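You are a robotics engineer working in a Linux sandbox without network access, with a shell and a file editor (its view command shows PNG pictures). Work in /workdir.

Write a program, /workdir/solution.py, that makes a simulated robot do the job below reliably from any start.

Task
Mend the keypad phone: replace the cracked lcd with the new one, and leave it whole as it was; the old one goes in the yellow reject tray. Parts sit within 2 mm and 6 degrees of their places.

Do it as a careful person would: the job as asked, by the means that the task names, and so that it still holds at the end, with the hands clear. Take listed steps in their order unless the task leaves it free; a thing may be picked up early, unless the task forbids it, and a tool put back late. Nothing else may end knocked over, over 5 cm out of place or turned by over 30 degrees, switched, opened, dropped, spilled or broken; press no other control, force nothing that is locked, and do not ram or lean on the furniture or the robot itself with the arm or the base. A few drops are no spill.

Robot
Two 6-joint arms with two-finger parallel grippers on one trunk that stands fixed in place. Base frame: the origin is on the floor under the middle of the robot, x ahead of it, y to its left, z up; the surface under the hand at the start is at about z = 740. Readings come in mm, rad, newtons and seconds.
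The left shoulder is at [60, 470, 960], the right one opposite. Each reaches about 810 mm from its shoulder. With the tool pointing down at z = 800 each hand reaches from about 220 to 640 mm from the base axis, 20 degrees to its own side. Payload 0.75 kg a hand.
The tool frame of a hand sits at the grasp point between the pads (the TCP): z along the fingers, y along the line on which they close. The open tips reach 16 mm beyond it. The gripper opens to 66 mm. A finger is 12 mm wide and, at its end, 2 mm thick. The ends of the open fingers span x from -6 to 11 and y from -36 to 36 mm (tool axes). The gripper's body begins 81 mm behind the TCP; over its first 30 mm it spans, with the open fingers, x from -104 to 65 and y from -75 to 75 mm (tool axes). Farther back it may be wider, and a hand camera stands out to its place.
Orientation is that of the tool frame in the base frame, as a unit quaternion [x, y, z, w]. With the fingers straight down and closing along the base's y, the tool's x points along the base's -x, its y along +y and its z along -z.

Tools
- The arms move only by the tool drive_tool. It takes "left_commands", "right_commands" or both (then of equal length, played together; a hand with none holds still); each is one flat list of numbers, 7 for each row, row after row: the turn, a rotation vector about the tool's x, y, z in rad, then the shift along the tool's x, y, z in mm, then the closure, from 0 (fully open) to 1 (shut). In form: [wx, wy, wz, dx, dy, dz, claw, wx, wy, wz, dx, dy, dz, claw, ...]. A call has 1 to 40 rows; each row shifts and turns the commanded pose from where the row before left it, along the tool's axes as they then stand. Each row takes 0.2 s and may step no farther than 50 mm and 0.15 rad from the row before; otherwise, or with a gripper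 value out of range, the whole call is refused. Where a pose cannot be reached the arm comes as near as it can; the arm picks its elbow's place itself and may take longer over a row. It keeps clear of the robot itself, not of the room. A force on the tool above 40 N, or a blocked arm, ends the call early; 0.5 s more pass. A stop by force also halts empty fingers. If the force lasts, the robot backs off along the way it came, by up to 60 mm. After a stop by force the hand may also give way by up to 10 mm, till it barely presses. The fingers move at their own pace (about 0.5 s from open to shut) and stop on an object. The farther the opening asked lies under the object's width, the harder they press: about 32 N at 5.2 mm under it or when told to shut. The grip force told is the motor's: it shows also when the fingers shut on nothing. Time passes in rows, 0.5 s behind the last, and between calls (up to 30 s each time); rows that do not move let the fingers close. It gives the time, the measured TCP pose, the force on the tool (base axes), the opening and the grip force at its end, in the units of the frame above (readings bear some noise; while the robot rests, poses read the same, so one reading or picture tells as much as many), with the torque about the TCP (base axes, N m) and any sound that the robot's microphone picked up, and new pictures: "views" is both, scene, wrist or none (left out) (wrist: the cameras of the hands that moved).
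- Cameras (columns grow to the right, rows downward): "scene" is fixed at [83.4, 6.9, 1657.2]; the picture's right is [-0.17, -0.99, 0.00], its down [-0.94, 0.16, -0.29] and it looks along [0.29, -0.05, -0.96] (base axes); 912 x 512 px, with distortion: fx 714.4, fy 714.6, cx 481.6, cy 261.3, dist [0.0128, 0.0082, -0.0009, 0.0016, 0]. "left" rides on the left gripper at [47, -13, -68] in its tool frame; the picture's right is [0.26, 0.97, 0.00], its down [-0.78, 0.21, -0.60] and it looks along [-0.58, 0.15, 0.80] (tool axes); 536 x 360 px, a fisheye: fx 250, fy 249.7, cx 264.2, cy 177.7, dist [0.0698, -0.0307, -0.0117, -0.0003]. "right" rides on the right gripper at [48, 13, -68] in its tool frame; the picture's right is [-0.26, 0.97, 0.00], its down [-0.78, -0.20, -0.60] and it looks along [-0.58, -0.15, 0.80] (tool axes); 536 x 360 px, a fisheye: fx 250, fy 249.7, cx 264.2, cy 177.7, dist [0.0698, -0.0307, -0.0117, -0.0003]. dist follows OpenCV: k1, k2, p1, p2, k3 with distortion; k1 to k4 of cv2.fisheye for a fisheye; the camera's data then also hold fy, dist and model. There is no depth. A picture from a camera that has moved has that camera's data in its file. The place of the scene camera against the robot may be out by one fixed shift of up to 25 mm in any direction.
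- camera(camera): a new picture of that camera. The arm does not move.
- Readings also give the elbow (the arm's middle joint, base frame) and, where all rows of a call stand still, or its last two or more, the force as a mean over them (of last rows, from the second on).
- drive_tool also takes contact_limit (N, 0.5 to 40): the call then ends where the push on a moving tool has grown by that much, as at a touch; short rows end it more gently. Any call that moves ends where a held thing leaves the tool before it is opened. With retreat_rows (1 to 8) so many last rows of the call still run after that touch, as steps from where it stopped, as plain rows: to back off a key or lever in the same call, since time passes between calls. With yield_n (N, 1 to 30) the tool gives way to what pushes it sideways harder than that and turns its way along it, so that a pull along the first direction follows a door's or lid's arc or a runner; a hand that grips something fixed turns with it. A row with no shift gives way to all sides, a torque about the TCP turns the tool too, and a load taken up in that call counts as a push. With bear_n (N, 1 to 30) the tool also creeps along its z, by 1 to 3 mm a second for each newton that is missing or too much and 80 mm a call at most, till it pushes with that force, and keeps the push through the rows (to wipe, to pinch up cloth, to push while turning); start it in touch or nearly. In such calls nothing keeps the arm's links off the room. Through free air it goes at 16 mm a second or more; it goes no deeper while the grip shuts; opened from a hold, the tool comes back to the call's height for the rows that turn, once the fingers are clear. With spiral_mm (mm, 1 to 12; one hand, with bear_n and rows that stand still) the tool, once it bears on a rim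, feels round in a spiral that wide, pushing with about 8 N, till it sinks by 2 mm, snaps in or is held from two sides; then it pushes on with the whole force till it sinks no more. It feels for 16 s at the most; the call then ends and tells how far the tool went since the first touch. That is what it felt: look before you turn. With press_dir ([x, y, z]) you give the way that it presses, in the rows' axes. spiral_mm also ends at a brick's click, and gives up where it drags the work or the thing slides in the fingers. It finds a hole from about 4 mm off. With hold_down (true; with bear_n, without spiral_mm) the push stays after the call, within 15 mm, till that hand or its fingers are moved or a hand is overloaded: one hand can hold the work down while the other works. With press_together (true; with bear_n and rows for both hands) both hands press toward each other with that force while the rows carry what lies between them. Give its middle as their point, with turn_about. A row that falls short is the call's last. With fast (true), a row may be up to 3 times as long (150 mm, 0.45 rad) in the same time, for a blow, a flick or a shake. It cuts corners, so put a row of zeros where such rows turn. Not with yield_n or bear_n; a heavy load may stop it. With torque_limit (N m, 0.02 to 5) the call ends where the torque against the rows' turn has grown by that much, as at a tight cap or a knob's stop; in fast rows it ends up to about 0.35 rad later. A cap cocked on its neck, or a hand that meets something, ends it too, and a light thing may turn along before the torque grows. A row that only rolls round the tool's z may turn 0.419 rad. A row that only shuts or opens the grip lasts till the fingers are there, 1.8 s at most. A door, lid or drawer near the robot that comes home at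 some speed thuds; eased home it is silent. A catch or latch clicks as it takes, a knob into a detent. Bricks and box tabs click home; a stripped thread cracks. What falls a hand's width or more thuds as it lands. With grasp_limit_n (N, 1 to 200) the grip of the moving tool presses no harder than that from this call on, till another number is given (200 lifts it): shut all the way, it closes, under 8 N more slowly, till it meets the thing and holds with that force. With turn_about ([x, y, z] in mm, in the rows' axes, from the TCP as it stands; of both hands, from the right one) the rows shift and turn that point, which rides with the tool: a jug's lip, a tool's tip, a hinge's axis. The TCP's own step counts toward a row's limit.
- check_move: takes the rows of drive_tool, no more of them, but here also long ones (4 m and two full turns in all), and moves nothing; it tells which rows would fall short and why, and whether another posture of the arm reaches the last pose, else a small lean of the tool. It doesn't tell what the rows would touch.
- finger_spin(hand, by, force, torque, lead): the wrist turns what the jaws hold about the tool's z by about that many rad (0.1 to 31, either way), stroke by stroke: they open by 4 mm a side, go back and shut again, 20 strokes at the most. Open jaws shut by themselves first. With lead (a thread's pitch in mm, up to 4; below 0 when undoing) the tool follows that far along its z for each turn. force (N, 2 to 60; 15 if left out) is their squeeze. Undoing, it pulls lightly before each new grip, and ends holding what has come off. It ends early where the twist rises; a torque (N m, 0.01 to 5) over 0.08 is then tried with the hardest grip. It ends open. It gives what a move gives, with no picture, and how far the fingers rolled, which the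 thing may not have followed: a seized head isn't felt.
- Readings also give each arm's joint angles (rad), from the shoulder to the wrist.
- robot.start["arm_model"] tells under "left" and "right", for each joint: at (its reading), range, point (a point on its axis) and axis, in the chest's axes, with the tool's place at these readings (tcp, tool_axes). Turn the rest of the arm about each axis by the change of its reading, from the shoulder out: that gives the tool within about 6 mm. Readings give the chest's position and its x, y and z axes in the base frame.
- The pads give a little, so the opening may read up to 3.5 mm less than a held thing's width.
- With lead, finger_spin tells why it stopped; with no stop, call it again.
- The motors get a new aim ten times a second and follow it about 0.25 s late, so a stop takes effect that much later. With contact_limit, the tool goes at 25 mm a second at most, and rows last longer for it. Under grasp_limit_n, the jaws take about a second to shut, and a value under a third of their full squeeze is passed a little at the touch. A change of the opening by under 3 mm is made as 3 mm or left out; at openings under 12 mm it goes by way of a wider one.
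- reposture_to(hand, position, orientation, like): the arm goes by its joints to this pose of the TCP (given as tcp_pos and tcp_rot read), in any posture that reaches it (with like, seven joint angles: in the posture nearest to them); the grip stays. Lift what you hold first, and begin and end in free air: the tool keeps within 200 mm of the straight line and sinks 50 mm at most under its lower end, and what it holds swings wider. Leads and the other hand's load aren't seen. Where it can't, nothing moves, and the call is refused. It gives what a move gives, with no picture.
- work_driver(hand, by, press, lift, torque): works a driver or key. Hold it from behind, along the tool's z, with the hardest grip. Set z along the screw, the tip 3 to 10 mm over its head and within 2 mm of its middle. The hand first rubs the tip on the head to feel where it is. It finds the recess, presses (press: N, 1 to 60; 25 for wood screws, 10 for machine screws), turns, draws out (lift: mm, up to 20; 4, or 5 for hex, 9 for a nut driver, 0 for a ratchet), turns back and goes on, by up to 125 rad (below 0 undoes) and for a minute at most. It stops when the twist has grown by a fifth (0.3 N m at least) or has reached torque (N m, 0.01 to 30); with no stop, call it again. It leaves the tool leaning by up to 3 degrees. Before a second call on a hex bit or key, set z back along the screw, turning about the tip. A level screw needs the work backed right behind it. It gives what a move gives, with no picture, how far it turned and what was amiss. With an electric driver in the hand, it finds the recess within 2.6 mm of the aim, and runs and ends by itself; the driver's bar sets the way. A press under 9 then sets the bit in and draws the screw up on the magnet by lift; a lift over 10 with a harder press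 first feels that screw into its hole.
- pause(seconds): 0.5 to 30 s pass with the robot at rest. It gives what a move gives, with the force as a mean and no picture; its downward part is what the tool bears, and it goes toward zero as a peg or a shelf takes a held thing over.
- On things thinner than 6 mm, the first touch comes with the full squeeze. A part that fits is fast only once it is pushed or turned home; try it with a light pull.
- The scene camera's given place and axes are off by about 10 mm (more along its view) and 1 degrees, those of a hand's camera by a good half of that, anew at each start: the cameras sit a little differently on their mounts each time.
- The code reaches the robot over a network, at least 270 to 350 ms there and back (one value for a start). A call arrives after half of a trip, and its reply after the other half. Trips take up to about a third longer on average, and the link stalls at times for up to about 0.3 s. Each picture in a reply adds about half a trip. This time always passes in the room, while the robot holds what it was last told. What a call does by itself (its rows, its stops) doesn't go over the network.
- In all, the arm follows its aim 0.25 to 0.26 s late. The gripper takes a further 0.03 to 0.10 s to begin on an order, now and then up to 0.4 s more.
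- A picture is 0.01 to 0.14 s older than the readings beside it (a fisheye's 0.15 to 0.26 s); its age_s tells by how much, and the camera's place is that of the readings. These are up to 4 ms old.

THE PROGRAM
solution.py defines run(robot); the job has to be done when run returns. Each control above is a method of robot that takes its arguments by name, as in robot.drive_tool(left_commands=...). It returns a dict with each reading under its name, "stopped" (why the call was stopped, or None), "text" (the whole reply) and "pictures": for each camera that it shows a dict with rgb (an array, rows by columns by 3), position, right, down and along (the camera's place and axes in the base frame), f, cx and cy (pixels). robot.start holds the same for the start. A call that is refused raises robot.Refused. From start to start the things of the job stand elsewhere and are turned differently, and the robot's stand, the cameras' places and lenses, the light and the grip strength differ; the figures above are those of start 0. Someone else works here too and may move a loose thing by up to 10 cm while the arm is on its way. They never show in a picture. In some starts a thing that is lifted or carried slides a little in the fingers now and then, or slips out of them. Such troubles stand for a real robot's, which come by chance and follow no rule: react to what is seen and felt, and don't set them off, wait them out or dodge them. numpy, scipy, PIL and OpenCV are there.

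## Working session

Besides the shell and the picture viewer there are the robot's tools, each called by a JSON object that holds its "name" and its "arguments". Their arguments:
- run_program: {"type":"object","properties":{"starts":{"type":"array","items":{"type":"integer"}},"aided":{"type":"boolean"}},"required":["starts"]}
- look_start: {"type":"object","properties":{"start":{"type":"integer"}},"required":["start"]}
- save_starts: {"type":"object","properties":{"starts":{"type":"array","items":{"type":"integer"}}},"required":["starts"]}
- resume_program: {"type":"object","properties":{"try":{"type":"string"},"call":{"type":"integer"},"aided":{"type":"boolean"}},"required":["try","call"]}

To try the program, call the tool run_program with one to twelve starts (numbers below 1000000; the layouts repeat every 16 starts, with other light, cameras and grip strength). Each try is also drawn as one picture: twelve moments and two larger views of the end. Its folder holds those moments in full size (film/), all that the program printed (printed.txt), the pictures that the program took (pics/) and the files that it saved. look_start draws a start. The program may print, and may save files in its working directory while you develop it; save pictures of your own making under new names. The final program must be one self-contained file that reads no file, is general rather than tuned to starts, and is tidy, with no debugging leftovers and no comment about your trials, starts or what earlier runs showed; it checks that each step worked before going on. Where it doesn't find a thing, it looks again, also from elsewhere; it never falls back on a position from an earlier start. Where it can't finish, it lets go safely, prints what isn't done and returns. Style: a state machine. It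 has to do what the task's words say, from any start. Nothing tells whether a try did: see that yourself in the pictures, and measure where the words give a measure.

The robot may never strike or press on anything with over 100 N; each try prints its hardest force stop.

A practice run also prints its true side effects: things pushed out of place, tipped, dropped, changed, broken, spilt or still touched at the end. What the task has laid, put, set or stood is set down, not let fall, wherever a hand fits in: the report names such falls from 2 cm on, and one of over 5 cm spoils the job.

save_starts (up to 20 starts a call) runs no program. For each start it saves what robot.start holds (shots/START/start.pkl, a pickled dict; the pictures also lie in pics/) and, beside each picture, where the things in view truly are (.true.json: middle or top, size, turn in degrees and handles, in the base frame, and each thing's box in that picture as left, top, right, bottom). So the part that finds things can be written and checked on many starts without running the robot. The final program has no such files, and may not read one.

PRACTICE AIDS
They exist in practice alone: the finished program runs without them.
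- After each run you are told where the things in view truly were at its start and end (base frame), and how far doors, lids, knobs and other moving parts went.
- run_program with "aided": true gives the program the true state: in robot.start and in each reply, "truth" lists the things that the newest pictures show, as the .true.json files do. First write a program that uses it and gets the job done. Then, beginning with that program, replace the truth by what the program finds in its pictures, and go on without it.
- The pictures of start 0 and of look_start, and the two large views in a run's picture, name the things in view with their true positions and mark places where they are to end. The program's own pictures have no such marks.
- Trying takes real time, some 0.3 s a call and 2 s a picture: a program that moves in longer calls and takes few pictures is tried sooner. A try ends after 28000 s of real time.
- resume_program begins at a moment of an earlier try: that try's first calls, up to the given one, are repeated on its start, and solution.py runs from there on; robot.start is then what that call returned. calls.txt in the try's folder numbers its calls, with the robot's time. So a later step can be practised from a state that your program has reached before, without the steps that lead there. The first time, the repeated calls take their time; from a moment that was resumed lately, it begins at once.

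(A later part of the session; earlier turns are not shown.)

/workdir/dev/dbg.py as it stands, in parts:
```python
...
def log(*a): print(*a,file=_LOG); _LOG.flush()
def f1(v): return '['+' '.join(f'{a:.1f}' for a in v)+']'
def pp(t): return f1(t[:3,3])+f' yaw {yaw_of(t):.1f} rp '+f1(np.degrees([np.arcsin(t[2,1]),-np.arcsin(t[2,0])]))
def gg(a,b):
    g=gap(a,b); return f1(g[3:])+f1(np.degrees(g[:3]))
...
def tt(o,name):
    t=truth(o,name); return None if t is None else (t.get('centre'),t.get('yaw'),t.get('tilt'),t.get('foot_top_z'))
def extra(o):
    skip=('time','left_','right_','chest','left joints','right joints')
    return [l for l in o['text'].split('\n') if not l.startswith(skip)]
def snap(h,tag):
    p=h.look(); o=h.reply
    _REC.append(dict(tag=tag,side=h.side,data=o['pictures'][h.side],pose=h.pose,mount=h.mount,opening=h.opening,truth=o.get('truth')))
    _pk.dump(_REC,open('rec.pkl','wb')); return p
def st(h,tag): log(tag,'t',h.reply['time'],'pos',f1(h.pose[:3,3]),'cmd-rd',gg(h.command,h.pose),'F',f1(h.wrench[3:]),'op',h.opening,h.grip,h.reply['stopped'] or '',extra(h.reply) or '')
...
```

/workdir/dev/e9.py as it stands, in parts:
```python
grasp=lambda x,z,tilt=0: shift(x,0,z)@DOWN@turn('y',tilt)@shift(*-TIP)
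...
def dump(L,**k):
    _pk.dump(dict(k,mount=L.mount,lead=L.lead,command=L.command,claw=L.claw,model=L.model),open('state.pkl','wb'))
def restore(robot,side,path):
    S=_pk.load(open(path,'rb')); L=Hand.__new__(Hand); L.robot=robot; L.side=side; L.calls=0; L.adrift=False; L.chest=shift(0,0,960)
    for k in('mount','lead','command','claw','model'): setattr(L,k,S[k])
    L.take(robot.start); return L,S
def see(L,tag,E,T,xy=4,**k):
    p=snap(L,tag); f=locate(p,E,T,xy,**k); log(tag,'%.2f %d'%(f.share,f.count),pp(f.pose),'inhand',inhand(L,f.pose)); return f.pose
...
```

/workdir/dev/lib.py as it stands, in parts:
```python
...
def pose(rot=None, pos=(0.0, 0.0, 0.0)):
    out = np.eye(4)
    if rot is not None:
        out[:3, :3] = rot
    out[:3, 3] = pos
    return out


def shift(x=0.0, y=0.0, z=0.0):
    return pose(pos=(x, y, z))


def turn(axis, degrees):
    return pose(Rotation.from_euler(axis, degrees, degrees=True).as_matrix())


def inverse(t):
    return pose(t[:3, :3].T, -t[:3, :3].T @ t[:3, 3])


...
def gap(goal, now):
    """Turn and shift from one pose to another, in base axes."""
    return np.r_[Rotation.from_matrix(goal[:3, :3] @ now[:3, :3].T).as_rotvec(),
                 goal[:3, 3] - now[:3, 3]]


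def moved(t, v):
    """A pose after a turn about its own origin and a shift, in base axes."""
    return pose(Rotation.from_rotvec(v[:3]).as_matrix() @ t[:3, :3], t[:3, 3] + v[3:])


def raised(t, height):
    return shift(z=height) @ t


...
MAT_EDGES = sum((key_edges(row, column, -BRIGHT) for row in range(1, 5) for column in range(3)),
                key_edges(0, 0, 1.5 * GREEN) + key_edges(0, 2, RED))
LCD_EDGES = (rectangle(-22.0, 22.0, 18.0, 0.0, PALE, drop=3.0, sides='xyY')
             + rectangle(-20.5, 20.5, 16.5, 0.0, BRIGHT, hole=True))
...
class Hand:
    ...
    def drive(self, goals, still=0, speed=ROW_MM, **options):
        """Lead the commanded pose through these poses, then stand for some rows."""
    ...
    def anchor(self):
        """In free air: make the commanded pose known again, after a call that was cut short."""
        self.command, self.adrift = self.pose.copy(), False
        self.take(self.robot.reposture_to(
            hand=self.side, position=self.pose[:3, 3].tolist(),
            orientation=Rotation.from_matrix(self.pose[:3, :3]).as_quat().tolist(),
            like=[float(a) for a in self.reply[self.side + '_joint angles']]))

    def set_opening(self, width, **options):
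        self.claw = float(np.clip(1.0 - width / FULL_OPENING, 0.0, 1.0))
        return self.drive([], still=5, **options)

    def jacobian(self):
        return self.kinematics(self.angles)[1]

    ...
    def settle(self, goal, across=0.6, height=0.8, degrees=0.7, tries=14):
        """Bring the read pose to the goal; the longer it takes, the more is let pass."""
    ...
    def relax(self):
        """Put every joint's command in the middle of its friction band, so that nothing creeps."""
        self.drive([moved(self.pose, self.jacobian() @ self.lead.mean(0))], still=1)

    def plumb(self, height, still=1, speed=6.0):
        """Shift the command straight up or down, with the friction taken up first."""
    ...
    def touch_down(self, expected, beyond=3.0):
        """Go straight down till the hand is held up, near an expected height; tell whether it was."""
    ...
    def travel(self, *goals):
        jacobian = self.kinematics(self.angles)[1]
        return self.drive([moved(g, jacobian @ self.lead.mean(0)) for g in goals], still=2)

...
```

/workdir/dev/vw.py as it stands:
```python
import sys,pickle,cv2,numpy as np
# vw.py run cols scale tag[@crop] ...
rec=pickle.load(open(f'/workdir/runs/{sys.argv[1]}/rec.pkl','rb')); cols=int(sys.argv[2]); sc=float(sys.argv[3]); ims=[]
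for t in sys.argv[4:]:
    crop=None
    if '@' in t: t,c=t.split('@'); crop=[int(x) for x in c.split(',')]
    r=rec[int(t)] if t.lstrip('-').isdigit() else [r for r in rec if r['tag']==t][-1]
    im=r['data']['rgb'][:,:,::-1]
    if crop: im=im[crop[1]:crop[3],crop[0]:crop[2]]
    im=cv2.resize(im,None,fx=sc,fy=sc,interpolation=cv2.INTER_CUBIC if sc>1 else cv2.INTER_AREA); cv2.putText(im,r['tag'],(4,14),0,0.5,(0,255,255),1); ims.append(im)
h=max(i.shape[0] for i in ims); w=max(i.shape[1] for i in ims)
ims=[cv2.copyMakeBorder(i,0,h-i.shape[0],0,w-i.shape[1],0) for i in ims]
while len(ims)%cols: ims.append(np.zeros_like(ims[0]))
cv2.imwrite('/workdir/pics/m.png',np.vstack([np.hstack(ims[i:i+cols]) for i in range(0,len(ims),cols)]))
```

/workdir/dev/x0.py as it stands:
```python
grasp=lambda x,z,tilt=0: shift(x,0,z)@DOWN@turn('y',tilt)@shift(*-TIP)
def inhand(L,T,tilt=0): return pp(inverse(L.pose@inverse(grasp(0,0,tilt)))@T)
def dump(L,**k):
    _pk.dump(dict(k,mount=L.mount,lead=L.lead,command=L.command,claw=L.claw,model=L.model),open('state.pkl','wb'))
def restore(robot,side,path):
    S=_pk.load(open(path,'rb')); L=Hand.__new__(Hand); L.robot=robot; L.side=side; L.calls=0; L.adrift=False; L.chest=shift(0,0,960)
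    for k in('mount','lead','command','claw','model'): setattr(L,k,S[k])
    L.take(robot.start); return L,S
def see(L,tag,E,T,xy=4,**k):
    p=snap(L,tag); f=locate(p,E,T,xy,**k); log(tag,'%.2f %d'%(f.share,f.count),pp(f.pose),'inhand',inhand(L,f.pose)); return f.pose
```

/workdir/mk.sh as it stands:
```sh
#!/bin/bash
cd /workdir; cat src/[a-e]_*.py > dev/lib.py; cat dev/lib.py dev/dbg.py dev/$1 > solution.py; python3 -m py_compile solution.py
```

View /workdir/pics/m.png

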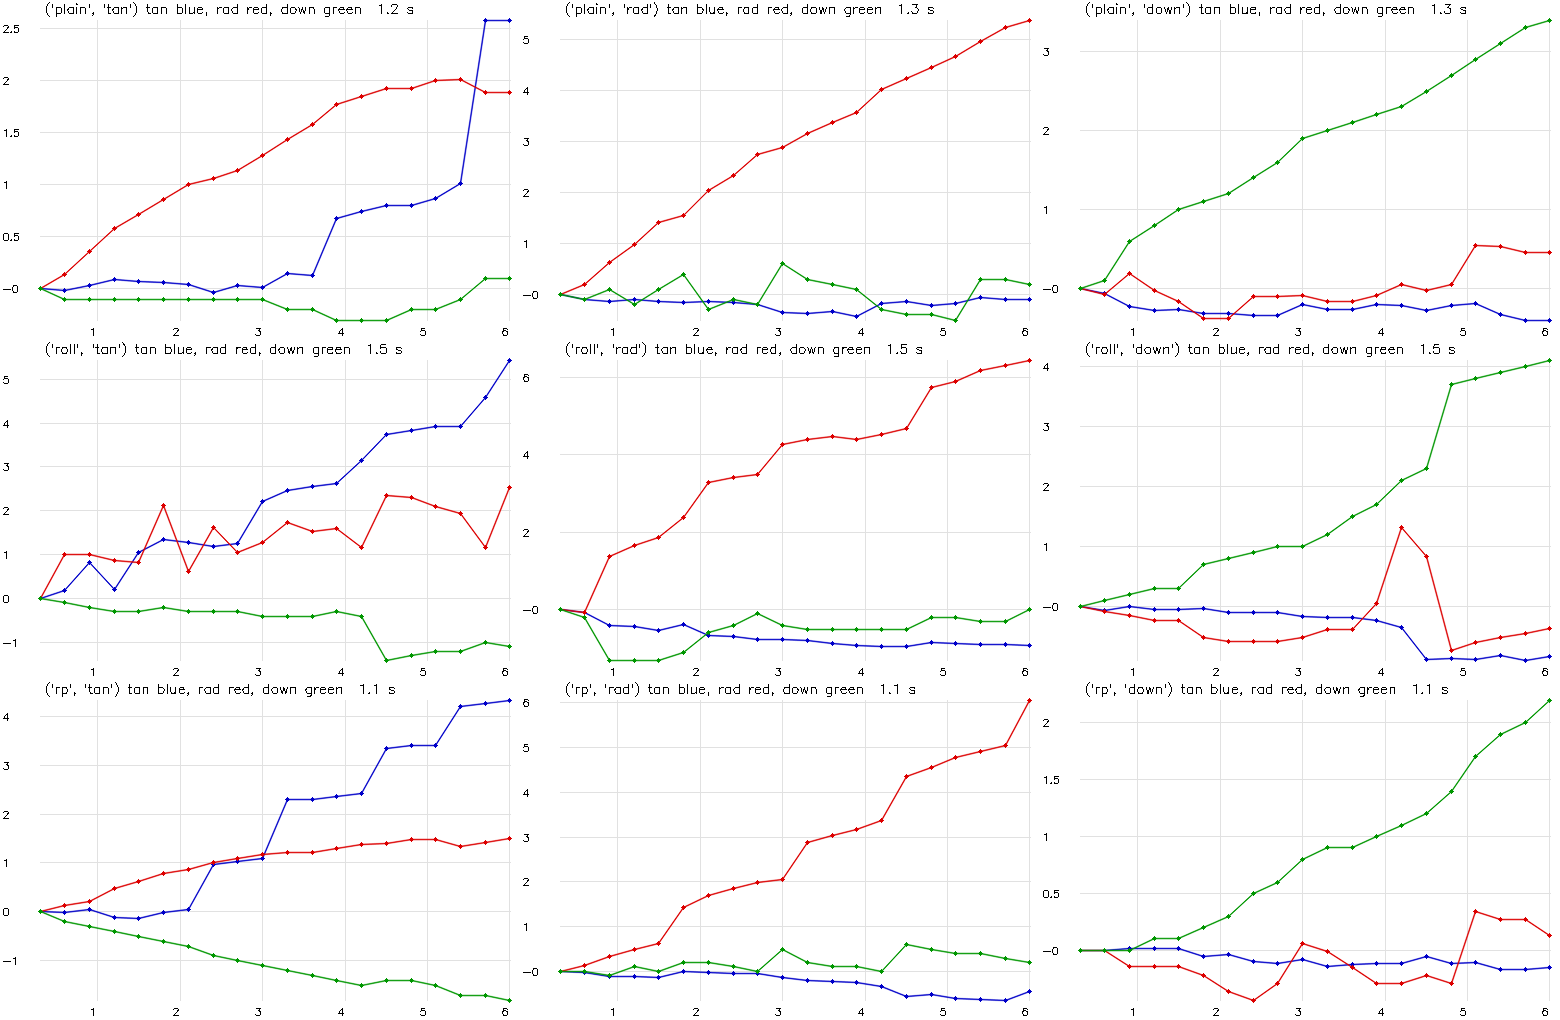

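```bash
cd /workdir; cat >> dev/x0.py <<'E'
def glide(L,goal,across=0.6,height=0.3,degrees=0.6,tries=25,tag=None):
    """closed-loop approach from above"""
    boost=np.zeros(6); last=np.zeros(6); hist=[]
    for n in range(tries):
        miss=gap(goal,L.pose); lat=np.hypot(miss[3],miss[4]); rot=np.degrees(np.linalg.norm(miss[:3])); hist.append(miss[3:])
        if lat<across and abs(miss[5])<height and rot<degrees: break
        J=L.jacobian()
        if miss[5]<-0.8: miss[5]=min(0.5*miss[5],-0.8)
        miss[:3]-=np.clip(miss[:3],-0.003,0.003)
        w=np.linalg.solve(J,miss); lever=np.maximum(np.linalg.norm(J[3:],axis=0),80.0)
        step=0.8*w+np.sign(w)*boost*(np.sign(w)==np.sign(last))*(np.abs(w)*lever>0.2)
        before=L.pose
        L.drive([moved(L.command,J@step)],still=1,speed=6.0)
        went=np.linalg.solve(J,gap(L.pose,before))
        stuck=(went*np.sign(w)<0.35*np.abs(w))&(np.abs(w)*lever>0.2)
        boost=np.where(stuck,np.minimum(boost*(np.sign(w)==np.sign(last))+0.001,0.003),0.0); last=w
    log('  glide',tag,n,' '.join(f1(h) for h in hist))
    return n<tries-1
E
cat > dev/e9b.py <<'E'
def run(robot):
    L,S=restore(robot,'left','/workdir/runs/011_start9/state.pkl'); W=S['W']; L.anchor()
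    M=W@shift(27,0,1); C=W@shift(-27,0,-2)
    L.travel(M@grasp(0,35),M@grasp(0,18)); L.set_opening(48)
    M=see(L,'mat hover',MAT_EDGES,M); G=M@grasp(0,-3.0)
    glide(L,G); st(L,'at mat'); log(gg(G,L.pose))
    L.set_opening(0); st(L,'shut'); log(tt(L.reply,'key mat')); G=L.pose.copy(); M1=see(L,'mat held',MAT_EDGES,M)
    if not 32<L.opening<35: return
    H=inverse(L.pose)@M1
    for d in(2,3,8):
        L.plumb(d); st(L,'pull'); log(gg(G,L.pose),tt(L.reply,'key mat'))
    see(L,'mat up',MAT_EDGES,L.pose@H)
    P=shift(85,0,-28)@G
    L.travel(raised(G,30),raised(P,50),raised(P,15)); glide(L,raised(P,3),1.5,1.0)
    log(L.touch_down(P[2,3])); st(L,'down'); log(gg(P,L.pose),tt(L.reply,'key mat'))
    L.relax(); MP=see(L,'mat parked',MAT_EDGES,L.pose@H); L.set_opening(46); L.plumb(20); MP=see(L,'mat parked2',MAT_EDGES,MP); log(tt(L.reply,'key mat'))
    L.travel(raised(P,60),C@grasp(0,35),C@grasp(0,18)); L.set_opening(48)
    C=see(L,'lcd hover',LCD_EDGES,C); G=C@grasp(0,-2.4)
    glide(L,G); st(L,'down'); log(gg(G,L.pose),tt(L.reply,'cracked lcd')); C=see(L,'lcd hover2',LCD_EDGES,C)
    L.set_opening(0); st(L,'shut'); log(tt(L.reply,'cracked lcd')); G=L.pose.copy(); C1=see(L,'lcd held',LCD_EDGES,C)
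    if not 33<L.opening<36.5: return
    H=inverse(L.pose)@C1
    for d in(2,3,8):
        L.plumb(d); st(L,'pull'); log(gg(G,L.pose),tt(L.reply,'cracked lcd'))
    see(L,'lcd up',LCD_EDGES,L.pose@H)
    dump(L,W=W,M=M,MP=MP,C=C,H=H,G=G)
E
cat dev/x0.py dev/e9b.py > dev/e9.py; ./mk.sh e9.py
```

```text
(no output)
```

{"name": "resume_program", "arguments": {"try": "011_start9", "call": 55, "aided": true}}

```text
start 9: the program ran to its end; ended at 213 s after 83 calls; force stops 0; side effects: kp old is still touched; picture: runs/017_start9/film.png
truly, at the start (base frame, mm): key mat middle [376.0, 53.0, 772.0], turned -90.0 degrees; keypad phone body middle [376.0, 80.0, 764.0], turned -90.0 degrees; new lcd middle [323.0, 258.0, 754.0], turned -74.0 degrees; fascia middle [376.0, 80.0, 770.0], turned -90.0 degrees; cracked lcd middle [376.0, 100.0, 770.0], turned -90.0 degrees; yellow reject tray top [342.0, -118.0, 744.0], turned -74.0 degrees; reject tray middle [342.0, -118.0, 751.0], turned -74.0 degrees; spares board middle [321.0, 265.0, 746.0], turned -74.0 degrees; keypad leaflet middle [676.0, -8.0, 873.0], turned -96.0 degrees; black test plug middle [395.0, -420.0, 745.0], turned -90.0 degrees
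truly, at the end (base frame, mm): key mat middle [461.0, 53.0, 744.0], turned -90.0 degrees; keypad phone body middle [376.0, 80.0, 764.0], turned -90.0 degrees; new lcd middle [323.0, 258.0, 754.0], turned -74.0 degrees; fascia middle [281.0, 78.0, 743.0], turned -90.0 degrees; cracked lcd middle [375.0, 100.0, 779.0], turned -90.0 degrees; yellow reject tray top [342.0, -118.0, 744.0], turned -74.0 degrees; spares board middle [321.0, 265.0, 746.0], turned -74.0 degrees; reject tray middle [342.0, -118.0, 751.0], turned -74.0 degrees; black test plug middle [395.0, -420.0, 745.0], turned -90.0 degrees; black test lead middle [268.0, -470.0, 742.0]; keypad leaflet middle [676.0, -8.0, 873.0], turned -96.0 degrees; black test plug middle [395.0, -520.0, 745.0], turned -90.0 degrees; supply switch middle [536.0, -503.0, 817.0], slid to 0.0 (shut 0.0, open 14.0)
truly, parts that move: supply switch slides from 0 (shut) to 14 (open) mm: 0 at the start, 0 to 0 on the way, 0 at the end
```

```bash
cd /workdir; cat runs/017_start9/log.txt; tail -1 runs/017_start9/calls.txt
```

```text
mat hover 0.97 190 [377.2 53.5 772.5] yaw -92.4 rp [0.7 0.5] inhand [2.0 4.1 -15.2] yaw 0.1 rp [-0.2 -0.5]
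  glide None 24 [4.4 -1.7 -9.1] [3.6 -1.8 -5.2] [0.6 -0.8 -3.2] [-2.6 2.6 -3.0] [-1.7 2.0 -2.3] [0.3 -0.7 -0.8] [0.4 -1.3 -0.2] [0.6 -1.3 0.7] [1.6 0.9 0.9] [1.5 1.1 0.9] [1.2 0.6 0.9] [1.1 0.7 0.9] [-1.9 -1.1 0.8] [-1.8 -1.1 0.8] [-1.0 -1.1 0.6] [0.6 -0.0 0.8] [1.0 -0.5 0.6] [1.0 0.1 0.4] [0.7 1.6 0.2] [0.3 1.2 0.5] [-0.8 0.4 0.3] [-0.0 -0.4 -0.6] [0.1 -0.5 -0.8] [-0.0 -0.5 -0.8] [1.0 0.4 -0.8]
at mat t 135.7 pos [376.0 49.1 787.0] cmd-rd [4.8 -7.1 15.3][-1.6 -1.2 -0.2] F [-2.5 3.5 -0.5] op 47.8 0.1  
[0.9 0.7 -1.6][0.3 0.1 0.1]
shut t 137.7 pos [376.6 48.6 787.4] cmd-rd [4.2 -6.6 14.9][-1.6 -1.1 -0.2] F [0.2 1.7 0.0] op 33.8 33.1  
([376.0, 53.0, 772.0], -90.0, 0, [768.0, 776.0])
mat held 0.95 164 [377.1 53.1 773.2] yaw -92.4 rp [0.6 0.1] inhand [-0.9 0.1 1.7] yaw 0.1 rp [-0.3 0.0]
pull t 140.4 pos [376.6 48.7 787.7] cmd-rd [4.5 -7.0 17.9][-1.7 -1.2 -0.2] F [-1.7 1.7 -1.3] op 33.8 33.2  
[0.0 -0.1 -0.3][0.0 0.0 0.0] ([376.0, 53.0, 772.0], -90.0, 0, [769.0, 776.0])
pull t 141.8 pos [376.0 49.4 788.2] cmd-rd [5.1 -7.7 20.4][-1.8 -1.3 -0.2] F [-2.5 1.4 -2.3] op 33.8 33.4  
[0.6 -0.8 -0.8][-0.2 -0.2 -0.0] ([376.0, 54.0, 773.0], -90.0, 0, [769.0, 777.0])
pull t 143.5 pos [375.3 50.1 791.9] cmd-rd [5.8 -8.4 24.7][-2.3 -1.5 -0.2] F [1.1 -2.0 -4.3] op 33.8 33.4  
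[1.3 -1.5 -4.5][-0.7 -0.3 -0.0] ([375.0, 55.0, 777.0], -90.0, 1, [773.0, 781.0])
mat up 0.95 164 [375.8 54.6 778.2] yaw -92.4 rp [0.3 0.6] inhand [-0.9 0.1 1.7] yaw 0.1 rp [-0.3 0.0]
  glide None 4 [2.2 -3.2 -4.0] [0.6 -1.4 -2.4] [-0.4 0.3 -1.5] [-0.8 0.8 -1.4] [-0.1 0.2 0.1]
True
down t 156.3 pos [461.2 48.6 758.9] cmd-rd [-0.2 -2.1 -2.2][-0.3 0.1 -0.2] F [-2.0 2.3 12.4] op 33.8 33.0  
[0.4 0.0 0.5][0.0 -0.0 -0.1] ([461.0, 53.0, 743.0], -90.0, 0, [740.0, 747.0])
mat parked 0.98 168 [461.6 53.0 744.7] yaw -92.4 rp [0.8 0.2] inhand [-0.9 0.1 1.7] yaw 0.1 rp [-0.1 0.1]
mat parked2 0.96 189 [461.4 53.0 744.7] yaw -92.4 rp [0.6 0.2] inhand [2.6 3.7 -5.4] yaw 0.0 rp [0.6 -0.8]
([461.0, 53.0, 744.0], -90.0, 0, [740.0, 747.0])
lcd hover 0.90 118 [376.7 107.4 770.7] yaw -92.2 rp [0.7 1.4] inhand [3.1 0.3 -13.0] yaw -0.0 rp [0.1 -0.0]
  glide None 24 [0.4 -2.7 -7.7] [0.5 -0.5 -7.3] [0.8 -0.4 -3.7] [0.5 -0.5 -2.1] [0.6 -0.1 -1.3] [0.2 0.2 -0.8] [-0.0 0.6 -0.8] [-0.4 0.9 -0.7] [-1.9 1.4 -0.7] [-0.7 -0.1 1.7] [-0.6 -0.3 1.9] [0.6 -1.9 1.9] [2.3 -1.8 1.6] [0.3 0.2 -0.8] [-0.0 0.6 -0.8] [-0.3 1.4 -0.8] [-1.9 1.1 -0.5] [0.5 -2.5 4.0] [0.3 -5.0 3.1] [1.6 0.1 -0.1] [0.4 2.2 -1.1] [-0.3 2.7 -1.1] [-2.4 0.6 -0.8] [-0.5 -1.9 1.3] [0.3 -1.6 1.0]
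down t 202.7 pos [375.6 105.3 783.4] cmd-rd [4.1 -7.6 15.3][-1.6 -1.5 0.1] F [-0.9 1.0 -1.9] op 48.8 0.0  
[0.8 -1.8 0.8][-0.1 -0.3 -0.1] ([376.0, 100.0, 770.0], -90.0, 0, [767.0, 772.0])
lcd hover2 0.87 114 [376.5 107.4 771.2] yaw -92.3 rp [0.5 1.4] inhand [1.6 0.6 3.4] yaw -0.2 rp [-0.0 -0.2]
shut t 206.0 pos [376.4 104.8 783.6] cmd-rd [3.3 -7.1 15.1][-1.5 -1.5 0.2] F [2.6 -2.8 -0.3] op 34.8 33.5  
([376.0, 100.0, 770.0], -90.0, 0, [767.0, 772.0])
lcd held 0.80 69 [376.5 107.2 770.7] yaw -92.2 rp [0.7 1.3] inhand [1.5 -0.1 3.1] yaw 0.0 rp [0.3 -0.2]
pull t 208.7 pos [376.1 104.6 783.7] cmd-rd [3.4 -6.7 17.0][-1.4 -1.3 0.2] F [2.6 -4.0 -0.1] op 34.8 32.8  ['heard: pop']
[0.3 0.2 -0.1][0.1 0.1 -0.1] ([376.0, 100.0, 770.0], -90.0, 0, [767.0, 772.0])
pull t 210.1 pos [376.2 104.6 785.9] cmd-rd [3.3 -6.7 17.8][-1.3 -1.4 0.2] F [2.3 -2.9 -4.2] op 34.8 33.0  
[0.2 0.2 -2.3][0.2 -0.0 -0.1] ([376.0, 100.0, 772.0], -90.0, 0, [769.0, 774.0])
pull t 211.8 pos [375.4 105.4 792.3] cmd-rd [4.1 -7.5 19.4][-1.6 -1.5 0.1] F [3.1 -3.1 -3.5] op 34.8 33.1  
[1.0 -0.6 -8.7][-0.1 -0.1 -0.2] ([375.0, 101.0, 778.0], -90.0, 0, [776.0, 781.0])
lcd up 0.80 69 [375.5 107.7 779.8] yaw -92.2 rp [0.6 1.4] inhand [1.5 -0.1 3.1] yaw 0.0 rp [0.2 -0.1]
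138 212.8 s drive_tool
```

```bash
cd /workdir; cat > dev/e12b.py <<'E'
def run(robot):
    L,S=restore(robot,'left','/workdir/runs/017_start9/state.pkl'); W,H,G=S['W'],S['H'],S['G']; C=G@H
    for k,(dx,dy,yaw) in enumerate([(0,0,0),(0,1.0,0),(1.0,0,0),(0,-1.8,0),(-1.8,0,0),(0,0,3),(2.5,2.5,0)]):
        T=C@shift(dx,dy,0)@turn('z',yaw)@inverse(H)
        L.travel(raised(T,25),raised(T,6)); L.settle(raised(T,4),0.5,1.0,tries=10)
        log('== try',dx,dy,yaw)
        for i in range(8):
            if i==0: L.plumb(-1.5)
            else: L.drive([raised(L.command,-1.5)],still=1)
            log('  part in seat',pp(inverse(C)@L.pose@H),'F',f1(L.wrench[3:]),extra(L.reply) or '')
            if L.wrench[5]>13: break
        X=see(L,'pressed',LCD_EDGES,L.pose@H); log('  seen in seat',pp(inverse(C)@X),tt(L.reply,'cracked lcd'))
        L.plumb(8); log('  up',extra(L.reply),L.opening)
        H=inverse(L.pose)@see(L,'up',LCD_EDGES,L.pose@H)
    L.travel(raised(G,30),shift(-45,0,35)@G); snap(L,'empty1')
E
cat dev/x0.py dev/e12b.py > dev/e12.py; ./mk.sh e12.py
```

```text
(no output)
```

{"name": "resume_program", "arguments": {"try": "017_start9", "call": 138, "aided": true}}

```text
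start 9: the program ran to its end; ended at 383 s after 115 calls; force stops 0; side effects: kp old is still touched; picture: runs/018_start9/film.png
truly, at the start (base frame, mm): key mat middle [376.0, 53.0, 772.0], turned -90.0 degrees; keypad phone body middle [376.0, 80.0, 764.0], turned -90.0 degrees; new lcd middle [323.0, 258.0, 754.0], turned -74.0 degrees; fascia middle [376.0, 80.0, 770.0], turned -90.0 degrees; cracked lcd middle [376.0, 100.0, 770.0], turned -90.0 degrees; yellow reject tray top [342.0, -118.0, 744.0], turned -74.0 degrees; reject tray middle [342.0, -118.0, 751.0], turned -74.0 degrees; spares board middle [321.0, 265.0, 746.0], turned -74.0 degrees; keypad leaflet middle [676.0, -8.0, 873.0], turned -96.0 degrees; black test plug middle [395.0, -420.0, 745.0], turned -90.0 degrees
truly, at the end (base frame, mm): key mat middle [461.0, 53.0, 744.0], turned -90.0 degrees; keypad phone body middle [376.0, 80.0, 764.0], turned -90.0 degrees; new lcd middle [323.0, 258.0, 754.0], turned -74.0 degrees; fascia middle [281.0, 78.0, 743.0], turned -90.0 degrees; cracked lcd middle [333.0, 100.0, 799.0], turned -90.0 degrees; yellow reject tray top [342.0, -118.0, 744.0], turned -74.0 degrees; spares board middle [321.0, 265.0, 746.0], turned -74.0 degrees; reject tray middle [342.0, -118.0, 751.0], turned -74.0 degrees; black test plug middle [395.0, -420.0, 745.0], turned -90.0 degrees; black test lead middle [268.0, -470.0, 742.0]; keypad leaflet middle [676.0, -8.0, 873.0], turned -96.0 degrees; black test plug middle [395.0, -520.0, 745.0], turned -90.0 degrees; supply switch middle [536.0, -503.0, 817.0], slid to 0.0 (shut 0.0, open 14.0)
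truly, parts that move: supply switch slides from 0 (shut) to 14 (open) mm: 0 at the start, 0 to 0 on the way, 0 at the end
```

```bash
cd /workdir; cat runs/018_start9/log.txt; tail -1 runs/018_start9/calls.txt;  cd dev; python3 vw.py 018_start9 2 2.2 1@130,0,420,300 -1@130,0,536,300
```

```text
== try 0 0 0
  part in seat [-0.4 -0.1 0.6] yaw 0.2 rp [-0.2 0.2] F [1.3 -1.7 7.5] 
  part in seat [-0.4 -0.1 0.4] yaw 0.2 rp [-0.2 0.2] F [0.4 -1.6 9.5] 
  part in seat [-0.3 0.0 0.4] yaw 0.2 rp [-0.2 0.2] F [1.3 -0.6 10.1] 
  part in seat [-0.3 0.1 -0.3] yaw 0.2 rp [-0.1 0.1] F [1.6 -2.9 12.6] ['heard: snap']
  part in seat [-0.3 0.1 -0.3] yaw 0.2 rp [-0.1 0.1] F [1.0 -1.3 14.8] 
pressed 0.80 69 [376.6 107.4 770.9] yaw -92.2 rp [0.4 1.2] inhand [1.6 -0.1 3.5] yaw -0.1 rp [0.0 -0.2]
  seen in seat [-0.2 0.1 0.1] yaw 0.0 rp [-0.3 -0.1] ([376.0, 100.0, 770.0], -90.0, 0, [767.0, 772.0])
  up ['heard: pop'] 34.8
up 0.80 69 [375.2 108.8 775.4] yaw -92.3 rp [-0.2 1.9] inhand [1.6 -0.1 3.5] yaw -0.1 rp [0.0 -0.2]
== try 0 1.0 0
  part in seat [-0.8 -0.1 1.7] yaw -0.1 rp [-0.3 0.1] F [1.5 -2.5 6.0] 
  part in seat [-0.7 -0.0 1.6] yaw -0.1 rp [-0.3 0.1] F [2.5 -2.8 8.5] 
  part in seat [-0.6 0.1 1.5] yaw -0.1 rp [-0.1 0.2] F [1.2 -1.5 11.8] 
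  part in seat [-0.5 0.3 1.4] yaw -0.1 rp [-0.1 0.2] F [-0.8 0.5 13.8] 
pressed 0.90 76 [375.4 109.1 774.4] yaw -91.0 rp [2.7 5.2] inhand [-0.1 -1.5 7.2] yaw 1.2 rp [2.0 3.7]
  seen in seat [-1.9 -1.1 3.6] yaw 1.1 rp [2.0 4.0] ([376.0, 100.0, 770.0], -90.0, 0, [767.0, 772.0])
  up ['heard: pop'] 34.8
up 0.80 69 [376.5 107.8 777.6] yaw -92.4 rp [0.6 1.2] inhand [1.6 -0.0 3.5] yaw -0.1 rp [-0.0 -0.3]
== try 1.0 0 0
  part in seat [-0.7 0.0 1.6] yaw -0.1 rp [-0.1 0.1] F [3.5 -3.2 3.9] 
  part in seat [-0.6 0.1 1.5] yaw -0.1 rp [-0.1 -0.1] F [2.4 -2.5 7.5] 
  part in seat [-0.6 0.2 1.4] yaw -0.1 rp [-0.1 -0.1] F [1.2 -1.5 9.2] 
  part in seat [-0.5 0.4 1.3] yaw -0.1 rp [-0.1 -0.2] F [-0.4 -0.5 12.5] 
  part in seat [-0.3 0.6 1.3] yaw -0.1 rp [-0.1 -0.2] F [-1.9 0.4 12.5] 
  part in seat [0.1 0.5 0.3] yaw -0.1 rp [-0.1 -0.2] F [-1.9 2.9 15.5] ['heard: snap']
pressed 0.80 69 [376.8 107.3 770.7] yaw -92.3 rp [0.8 1.2] inhand [1.6 -0.1 3.5] yaw -0.1 rp [0.1 -0.4]
  seen in seat [-0.1 0.2 -0.0] yaw -0.1 rp [0.0 -0.1] ([376.0, 100.0, 770.0], -90.0, 0, [767.0, 772.0])
  up ['heard: pop'] 34.8
up 0.80 71 [377.0 107.1 773.3] yaw -92.2 rp [0.6 2.0] inhand [1.3 -0.1 1.4] yaw 0.1 rp [-0.0 0.0]
== try 0 -1.8 0
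  part in seat [-1.2 -2.8 2.4] yaw 0.2 rp [-0.2 0.2] F [0.0 0.6 4.0] 
  part in seat [-1.2 -2.7 2.4] yaw 0.2 rp [-0.2 0.2] F [-1.8 3.3 6.8] 
  part in seat [-1.2 -2.7 2.3] yaw 0.2 rp [-0.2 0.2] F [-3.3 3.6 9.1] 
  part in seat [-1.1 -2.6 2.2] yaw 0.1 rp [-0.2 0.2] F [-3.3 3.6 10.7] 
  part in seat [-1.1 -2.5 2.1] yaw 0.0 rp [-0.2 0.1] F [-3.2 2.7 14.1] 
pressed 0.82 73 [374.0 108.5 772.5] yaw -92.3 rp [0.3 0.0] inhand [1.3 -0.0 1.5] yaw 0.0 rp [-0.3 -1.4]
  seen in seat [-1.2 -2.6 1.8] yaw -0.0 rp [-0.5 -1.3] ([373.0, 101.0, 772.0], -90.0, 1, [768.0, 775.0])
  up [] 34.8
up 0.81 72 [374.9 107.9 778.7] yaw -92.0 rp [0.4 0.4] inhand [1.2 -0.1 1.6] yaw -0.0 rp [-0.3 -1.3]
== try -1.8 0 0
  part in seat [-4.6 0.0 1.8] yaw -0.1 rp [0.0 0.1] F [1.5 -2.8 5.4] 
  part in seat [-4.6 0.1 1.6] yaw 0.1 rp [0.0 0.1] F [0.8 -1.4 5.3] 
  part in seat [-4.5 0.2 1.3] yaw 0.1 rp [0.0 -0.1] F [-1.8 3.3 10.5] 
  part in seat [-4.5 0.2 1.3] yaw 0.1 rp [0.0 -0.1] F [-1.9 1.9 14.3] 
pressed 0.81 72 [376.9 111.7 771.7] yaw -92.0 rp [0.6 2.8] inhand [1.3 -0.0 1.7] yaw 0.0 rp [-0.5 0.4]
  seen in seat [-4.6 0.2 0.9] yaw 0.2 rp [-0.1 1.5] ([376.0, 104.0, 770.0], -90.0, 2, [767.0, 774.0])
  up [] 34.8
up 0.81 72 [377.6 110.7 779.1] yaw -92.0 rp [0.8 2.5] inhand [1.3 -0.0 1.7] yaw 0.0 rp [-0.5 0.3]
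== try 0 0 3
  part in seat [-0.3 -0.2 2.9] yaw 3.1 rp [0.3 -0.3] F [2.3 -1.5 2.3] 
  part in seat [-0.3 -0.2 2.3] yaw 3.1 rp [0.2 -0.4] F [2.4 -1.6 5.6] 
  part in seat [-0.2 -0.2 2.1] yaw 3.1 rp [0.2 -0.4] F [0.6 -0.9 6.4] 
  part in seat [-0.1 -0.1 1.9] yaw 3.1 rp [0.2 -0.5] F [-0.7 -0.3 10.2] 
  part in seat [-0.1 -0.0 1.9] yaw 3.1 rp [0.2 -0.5] F [-0.5 1.6 12.3] 
  part in seat [-0.1 0.0 1.8] yaw 2.9 rp [0.4 -0.5] F [-1.4 2.8 14.1] 
pressed 0.81 73 [376.5 107.4 772.0] yaw -89.3 rp [0.7 1.7] inhand [1.3 -0.0 1.7] yaw -0.0 rp [-0.9 1.3]
  seen in seat [-0.2 -0.1 1.3] yaw 2.9 rp [-0.1 0.5] ([376.0, 100.0, 771.0], -87.0, 0, [768.0, 774.0])
  up [] 34.8
up 0.81 73 [377.0 106.2 779.7] yaw -89.3 rp [0.9 1.4] inhand [1.3 -0.0 1.7] yaw 0.0 rp [-0.9 1.2]
== try 2.5 2.5 0
  part in seat [0.3 0.6 1.9] yaw -0.0 rp [-0.3 0.4] F [0.8 -0.3 4.8] 
  part in seat [0.5 0.7 1.5] yaw -0.0 rp [-0.3 0.4] F [0.2 0.7 8.5] 
  part in seat [0.5 0.7 1.4] yaw -0.0 rp [-0.3 0.4] F [-0.3 1.2 10.7] 
  part in seat [0.6 0.8 1.4] yaw -0.0 rp [-0.1 0.4] F [-4.0 3.3 13.1] 
pressed 0.81 73 [377.2 106.7 771.6] yaw -92.2 rp [0.6 1.5] inhand [1.2 -0.1 1.9] yaw 0.1 rp [-0.8 0.9]
  seen in seat [0.5 0.7 0.9] yaw 0.0 rp [-0.1 0.2] ([377.0, 99.0, 771.0], -90.0, 0, [768.0, 773.0])
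  up [] 34.8
up 0.81 72 [379.6 103.5 779.1] yaw -92.4 rp [0.7 1.2] inhand [1.3 -0.0 1.8] yaw -0.0 rp [-0.8 0.7]
253 383.2 s drive_tool
```

View /workdir/pics/m.png

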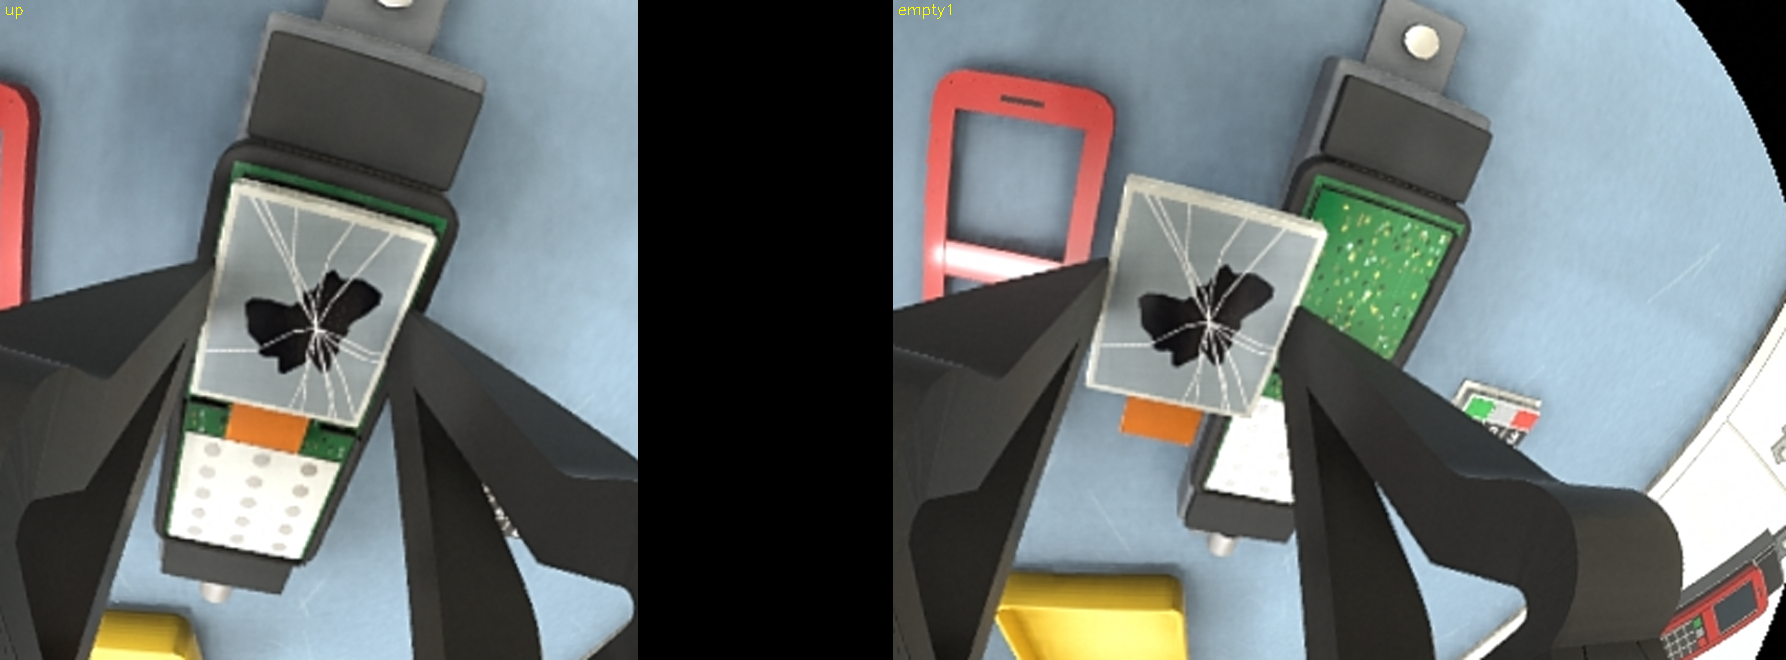

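```bash
cd /workdir; cat > dev/e13b.py <<'E'
def run(robot):
    L,S=restore(robot,'left','/workdir/runs/017_start9/state.pkl'); W,H,G=S['W'],S['H'],S['G']; C=G@H
    for k,(dx,dy,yaw,sp) in enumerate([(0,1.2,0,3),(1.5,0,0,3),(0,-1.8,0,3),(-1.5,-1.5,0,3),(1.5,1.5,0,5),(-1.5,1.5,1,5),(1,-1,0,5)]):
        T=C@shift(dx,dy,0)@turn('z',yaw)@inverse(H)
        L.travel(raised(T,25),raised(T,6)); L.anchor(); L.settle(raised(T,4),0.8,1.0,tries=8)
        log('== try',dx,dy,yaw,sp,'part in seat',pp(inverse(C)@L.pose@H)); t0=L.reply['time']
        L.drive([],still=3,bear_n=12.0,spiral_mm=float(sp))
        log('  part in seat',pp(inverse(C)@L.pose@H),'F',f1(L.wrench[3:]),L.reply['time']-t0,L.reply['stopped'],extra(L.reply) or '')
        X=see(L,'pressed',LCD_EDGES,L.pose@H); log('  seen in seat',pp(inverse(C)@X),tt(L.reply,'cracked lcd'),f1(L.wrench[3:]))
        L.command=L.pose.copy()
        L.drive([raised(L.command,10)],still=1,speed=5); st(L,'  up')
        L.drive([raised(L.command,20)],still=1,speed=5); st(L,'  up')
        if L.opening<30: return
        L.anchor()
        H=inverse(L.pose)@see(L,'up',LCD_EDGES,L.pose@H)
E
cat dev/x0.py dev/e13b.py > dev/e13.py; ./mk.sh e13.py
```

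```text
(no output)
```

{"name": "resume_program", "arguments": {"try": "017_start9", "call": 138, "aided": true}}

```text
start 9: the program ran to its end; ended at 440 s after 77 calls; force stops 0; side effects: kp old is still touched; picture: runs/019_start9/film.png
truly, at the start (base frame, mm): key mat middle [376.0, 53.0, 772.0], turned -90.0 degrees; keypad phone body middle [376.0, 80.0, 764.0], turned -90.0 degrees; new lcd middle [323.0, 258.0, 754.0], turned -74.0 degrees; fascia middle [376.0, 80.0, 770.0], turned -90.0 degrees; cracked lcd middle [376.0, 100.0, 770.0], turned -90.0 degrees; yellow reject tray top [342.0, -118.0, 744.0], turned -74.0 degrees; reject tray middle [342.0, -118.0, 751.0], turned -74.0 degrees; spares board middle [321.0, 265.0, 746.0], turned -74.0 degrees; keypad leaflet middle [676.0, -8.0, 873.0], turned -96.0 degrees; black test plug middle [395.0, -420.0, 745.0], turned -90.0 degrees
truly, at the end (base frame, mm): key mat middle [461.0, 53.0, 744.0], turned -90.0 degrees; keypad phone body middle [376.0, 80.0, 764.0], turned -90.0 degrees; new lcd middle [323.0, 258.0, 754.0], turned -74.0 degrees; fascia middle [281.0, 78.0, 743.0], turned -90.0 degrees; cracked lcd middle [364.0, 99.0, 774.0], turned -90.0 degrees; yellow reject tray top [342.0, -118.0, 744.0], turned -74.0 degrees; spares board middle [321.0, 265.0, 746.0], turned -74.0 degrees; reject tray middle [342.0, -118.0, 751.0], turned -74.0 degrees; black test plug middle [395.0, -420.0, 745.0], turned -90.0 degrees; black test lead middle [268.0, -470.0, 742.0]; keypad leaflet middle [676.0, -8.0, 873.0], turned -96.0 degrees; black test plug middle [395.0, -520.0, 745.0], turned -90.0 degrees; supply switch middle [536.0, -503.0, 817.0],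 slid to 0.0 (shut 0.0, open 14.0)
truly, parts that move: supply switch slides from 0 (shut) to 14 (open) mm: 0 at the start, 0 to 0 on the way, 0 at the end
```

```bash
cd /workdir; cat runs/019_start9/log.txt
```

```text
== try 0 1.2 0 3 part in seat [0.1 0.8 3.4] yaw -0.2 rp [-0.2 0.2]
  part in seat [3.6 4.4 -0.2] yaw 0.7 rp [1.6 -1.7] F [6.0 -5.0 8.9] 18.200000000000017 None ['the left tool went since the first touch: [0.0, 0.4, -1.4]']
pressed 0.80 68 [380.7 103.4 772.1] yaw -91.5 rp [2.9 -0.7] inhand [1.5 -0.1 4.6] yaw 0.2 rp [0.9 -0.5]
  seen in seat [3.6 4.3 1.4] yaw 0.8 rp [2.1 -2.0] ([380.0, 96.0, 771.0], -89.0, 3, [767.0, 776.0]) [6.1 -5.1 10.1]
  up t 242.7 pos [375.7 102.7 783.7] cmd-rd [4.6 -1.3 9.8][-0.7 -0.9 0.3] F [6.7 -6.4 0.5] op 34.8 32.6  
  up t 244.5 pos [369.0 105.4 794.5] cmd-rd [11.3 -4.0 19.0][-1.9 -2.0 0.5] F [2.3 -3.7 -4.4] op 34.8 33.3  
up 0.80 68 [368.4 109.0 780.1] yaw -91.9 rp [0.7 1.4] inhand [1.5 -0.0 4.6] yaw 0.2 rp [0.9 -0.6]
== try 1.5 0 0 3 part in seat [1.6 0.6 3.6] yaw -0.0 rp [-0.1 0.1]
  part in seat [4.9 3.4 0.3] yaw -1.3 rp [1.1 -1.3] F [3.3 -8.4 8.4] 18.19999999999999 None ['the left tool went since the first touch: [-0.2, -0.2, -0.8]']
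pressed 0.80 66 [379.8 102.2 772.0] yaw -93.8 rp [1.9 -0.0] inhand [1.4 -0.1 5.3] yaw -0.2 rp [1.0 -0.6]
  seen in seat [4.8 3.4 1.3] yaw -1.6 rp [1.2 -1.3] ([379.0, 95.0, 771.0], -91.0, 2, [768.0, 775.0]) [3.8 -7.7 8.9]
  up t 273.7 pos [379.1 105.6 783.0] cmd-rd [0.4 -5.7 9.7][-0.6 -0.7 -0.6] F [7.4 -10.6 -1.7] op 34.8 33.4  
  up t 275.5 pos [377.6 113.8 793.9] cmd-rd [1.9 -13.9 18.8][-1.9 -1.8 -1.0] F [0.0 -0.8 -3.6] op 34.8 33.6  
up 0.80 67 [377.0 117.8 780.5] yaw -92.8 rp [-0.1 2.2] inhand [1.4 -0.1 5.2] yaw -0.2 rp [0.9 -0.5]
== try 0 -1.8 0 3 part in seat [-0.2 -2.3 3.3] yaw -0.2 rp [-0.3 0.4]
  part in seat [3.6 2.2 0.5] yaw 0.6 rp [1.5 -1.2] F [6.9 -1.8 10.7] 18.200000000000045 None ['the left tool went since the first touch: [0.4, 0.1, -0.8]']
pressed 0.80 66 [378.7 103.4 771.9] yaw -91.6 rp [1.9 -0.1] inhand [1.3 -0.1 5.7] yaw -0.1 rp [0.6 -0.6]
  seen in seat [3.7 2.4 1.3] yaw 0.6 rp [1.2 -1.4] ([378.0, 96.0, 771.0], -89.0, 2, [768.0, 775.0]) [7.1 -2.5 10.3]
  up t 307.3 pos [378.1 101.0 782.4] cmd-rd [0.4 0.0 9.8][0.2 -0.0 0.0] F [10.5 -7.2 -3.2] op 35.0 32.9  
  up t 309.2 pos [361.0 97.4 795.4] cmd-rd [17.5 3.6 16.8][-1.0 -1.6 0.8] F [3.4 -4.7 -3.4] op 34.8 33.3  
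up 0.80 67 [359.8 101.8 781.3] yaw -92.3 rp [0.2 1.0] inhand [1.3 -0.0 5.7] yaw -0.1 rp [0.9 -1.0]
== try -1.5 -1.5 0 3 part in seat [-1.7 -1.9 3.7] yaw 0.0 rp [-0.4 0.3]
  part in seat [2.2 2.3 0.6] yaw -0.5 rp [1.7 -1.9] F [5.4 -7.7 8.1] 18.5 None ['the left tool went since the first touch: [-0.5, 0.7, -0.1]']
pressed 0.78 65 [378.5 104.6 772.3] yaw -92.8 rp [2.1 -0.2] inhand [1.3 -0.0 5.9] yaw -0.2 rp [0.5 -0.4]
  seen in seat [2.4 2.1 1.6] yaw -0.6 rp [1.4 -1.5] ([378.0, 97.0, 771.0], -91.0, 2, [768.0, 775.0]) [5.6 -7.5 8.8]
  up t 338.6 pos [378.2 105.9 782.7] cmd-rd [0.0 -3.6 9.7][-0.6 -0.3 -0.7] F [9.2 -9.1 -2.9] op 34.8 33.1  
  up t 340.4 pos [372.6 113.9 792.5] cmd-rd [5.6 -11.6 19.9][-2.6 -1.7 -0.9] F [2.0 -1.7 -5.0] op 34.8 33.0  
up 0.80 67 [372.0 117.7 779.7] yaw -91.9 rp [0.3 2.5] inhand [1.3 -0.0 5.9] yaw -0.1 rp [0.6 -0.4]
== try 1.5 1.5 0 5 part in seat [0.7 1.6 3.9] yaw 0.1 rp [-0.1 0.1]
  part in seat [-1.0 2.2 0.6] yaw -0.6 rp [0.7 -1.4] F [-7.9 2.7 14.2] 18.0 None ['the left tool went since the first touch: [-1.9, 4.4, -0.8]']
pressed 0.80 66 [379.0 107.9 772.4] yaw -92.7 rp [2.0 -0.2] inhand [1.2 -0.1 6.6] yaw 0.1 rp [1.2 -0.5]
  seen in seat [-0.9 2.4 1.6] yaw -0.4 rp [1.3 -1.5] ([378.0, 100.0, 771.0], -90.0, 2, [768.0, 775.0]) [-8.9 2.7 13.0]
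  up t 372.2 pos [378.5 105.7 782.2] cmd-rd [0.3 -0.2 9.6][-0.2 -0.2 0.2] F [-1.7 -6.0 0.3] op 34.8 32.7  
  up t 374.1 pos [385.4 123.6 788.5] cmd-rd [-6.6 -18.1 23.3][-2.3 -1.6 -0.5] F [1.5 -0.8 -4.8] op 34.8 32.8  
up 0.80 66 [384.7 127.6 776.2] yaw -92.1 rp [0.1 2.3] inhand [1.2 -0.1 6.6] yaw 0.1 rp [1.2 -0.5]
== try -1.5 1.5 1 5 part in seat [-1.2 1.9 3.6] yaw 1.1 rp [0.0 0.1]
  part in seat [3.4 2.5 1.2] yaw 4.3 rp [1.8 -2.1] F [4.5 -6.3 9.9] 17.69999999999999 None ['the left tool went since the first touch: [-0.7, -3.2, -0.2]']
pressed 0.82 68 [379.0 103.6 772.5] yaw -88.3 rp [2.8 -2.1] inhand [1.1 -0.1 6.8] yaw 0.1 rp [1.3 -1.7]
  seen in seat [3.5 2.6 1.8] yaw 4.0 rp [2.0 -3.3] ([379.0, 96.0, 772.0], -86.0, 4, [767.0, 777.0]) [4.8 -6.3 11.0]
  up t 404.2 pos [378.8 105.8 782.0] cmd-rd [0.1 -4.6 9.7][-0.8 -0.5 0.4] F [8.0 -8.1 4.0] op 35.0 32.7  
  up t 406.0 pos [372.2 112.3 789.5] cmd-rd [6.7 -11.1 22.2][-2.6 -2.2 0.2] F [5.3 -4.3 -4.3] op 34.8 33.3  
up 0.80 66 [370.8 116.5 777.6] yaw -88.4 rp [0.3 1.2] inhand [1.2 -0.0 6.8] yaw 0.1 rp [1.2 -1.4]
== try 1 -1 0 5 part in seat [1.3 -1.2 3.2] yaw 0.2 rp [-0.1 -0.1]
  part in seat [6.8 2.1 1.9] yaw 1.1 rp [2.5 -2.6] F [1.3 2.4 11.8] 18.30000000000001 None ['the left tool went since the first touch: [0.2, 0.2, -1.1]']
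pressed 0.80 67 [378.4 100.2 772.9] yaw -91.3 rp [2.8 -2.2] inhand [1.1 -0.1 7.0] yaw 0.0 rp [0.9 -2.3]
  seen in seat [6.9 2.1 2.3] yaw 1.0 rp [2.1 -3.4] ([378.0, 93.0, 772.0], -89.0, 4, [767.0, 777.0]) [0.3 2.3 11.9]
  up t 435.2 pos [378.1 100.9 782.1] cmd-rd [0.0 -3.3 9.8][-0.7 -0.3 0.7] F [4.9 -0.8 -1.1] op 35.0 33.4  
  up t 437.1 pos [365.5 102.2 787.1] cmd-rd [12.6 -4.6 24.8][-2.6 -2.2 1.2] F [2.3 -3.2 -4.8] op 34.8 33.2  
up 0.80 67 [364.5 106.2 775.3] yaw -92.3 rp [0.2 0.8] inhand [1.1 -0.1 7.0] yaw 0.0 rp [0.9 -2.3]
```

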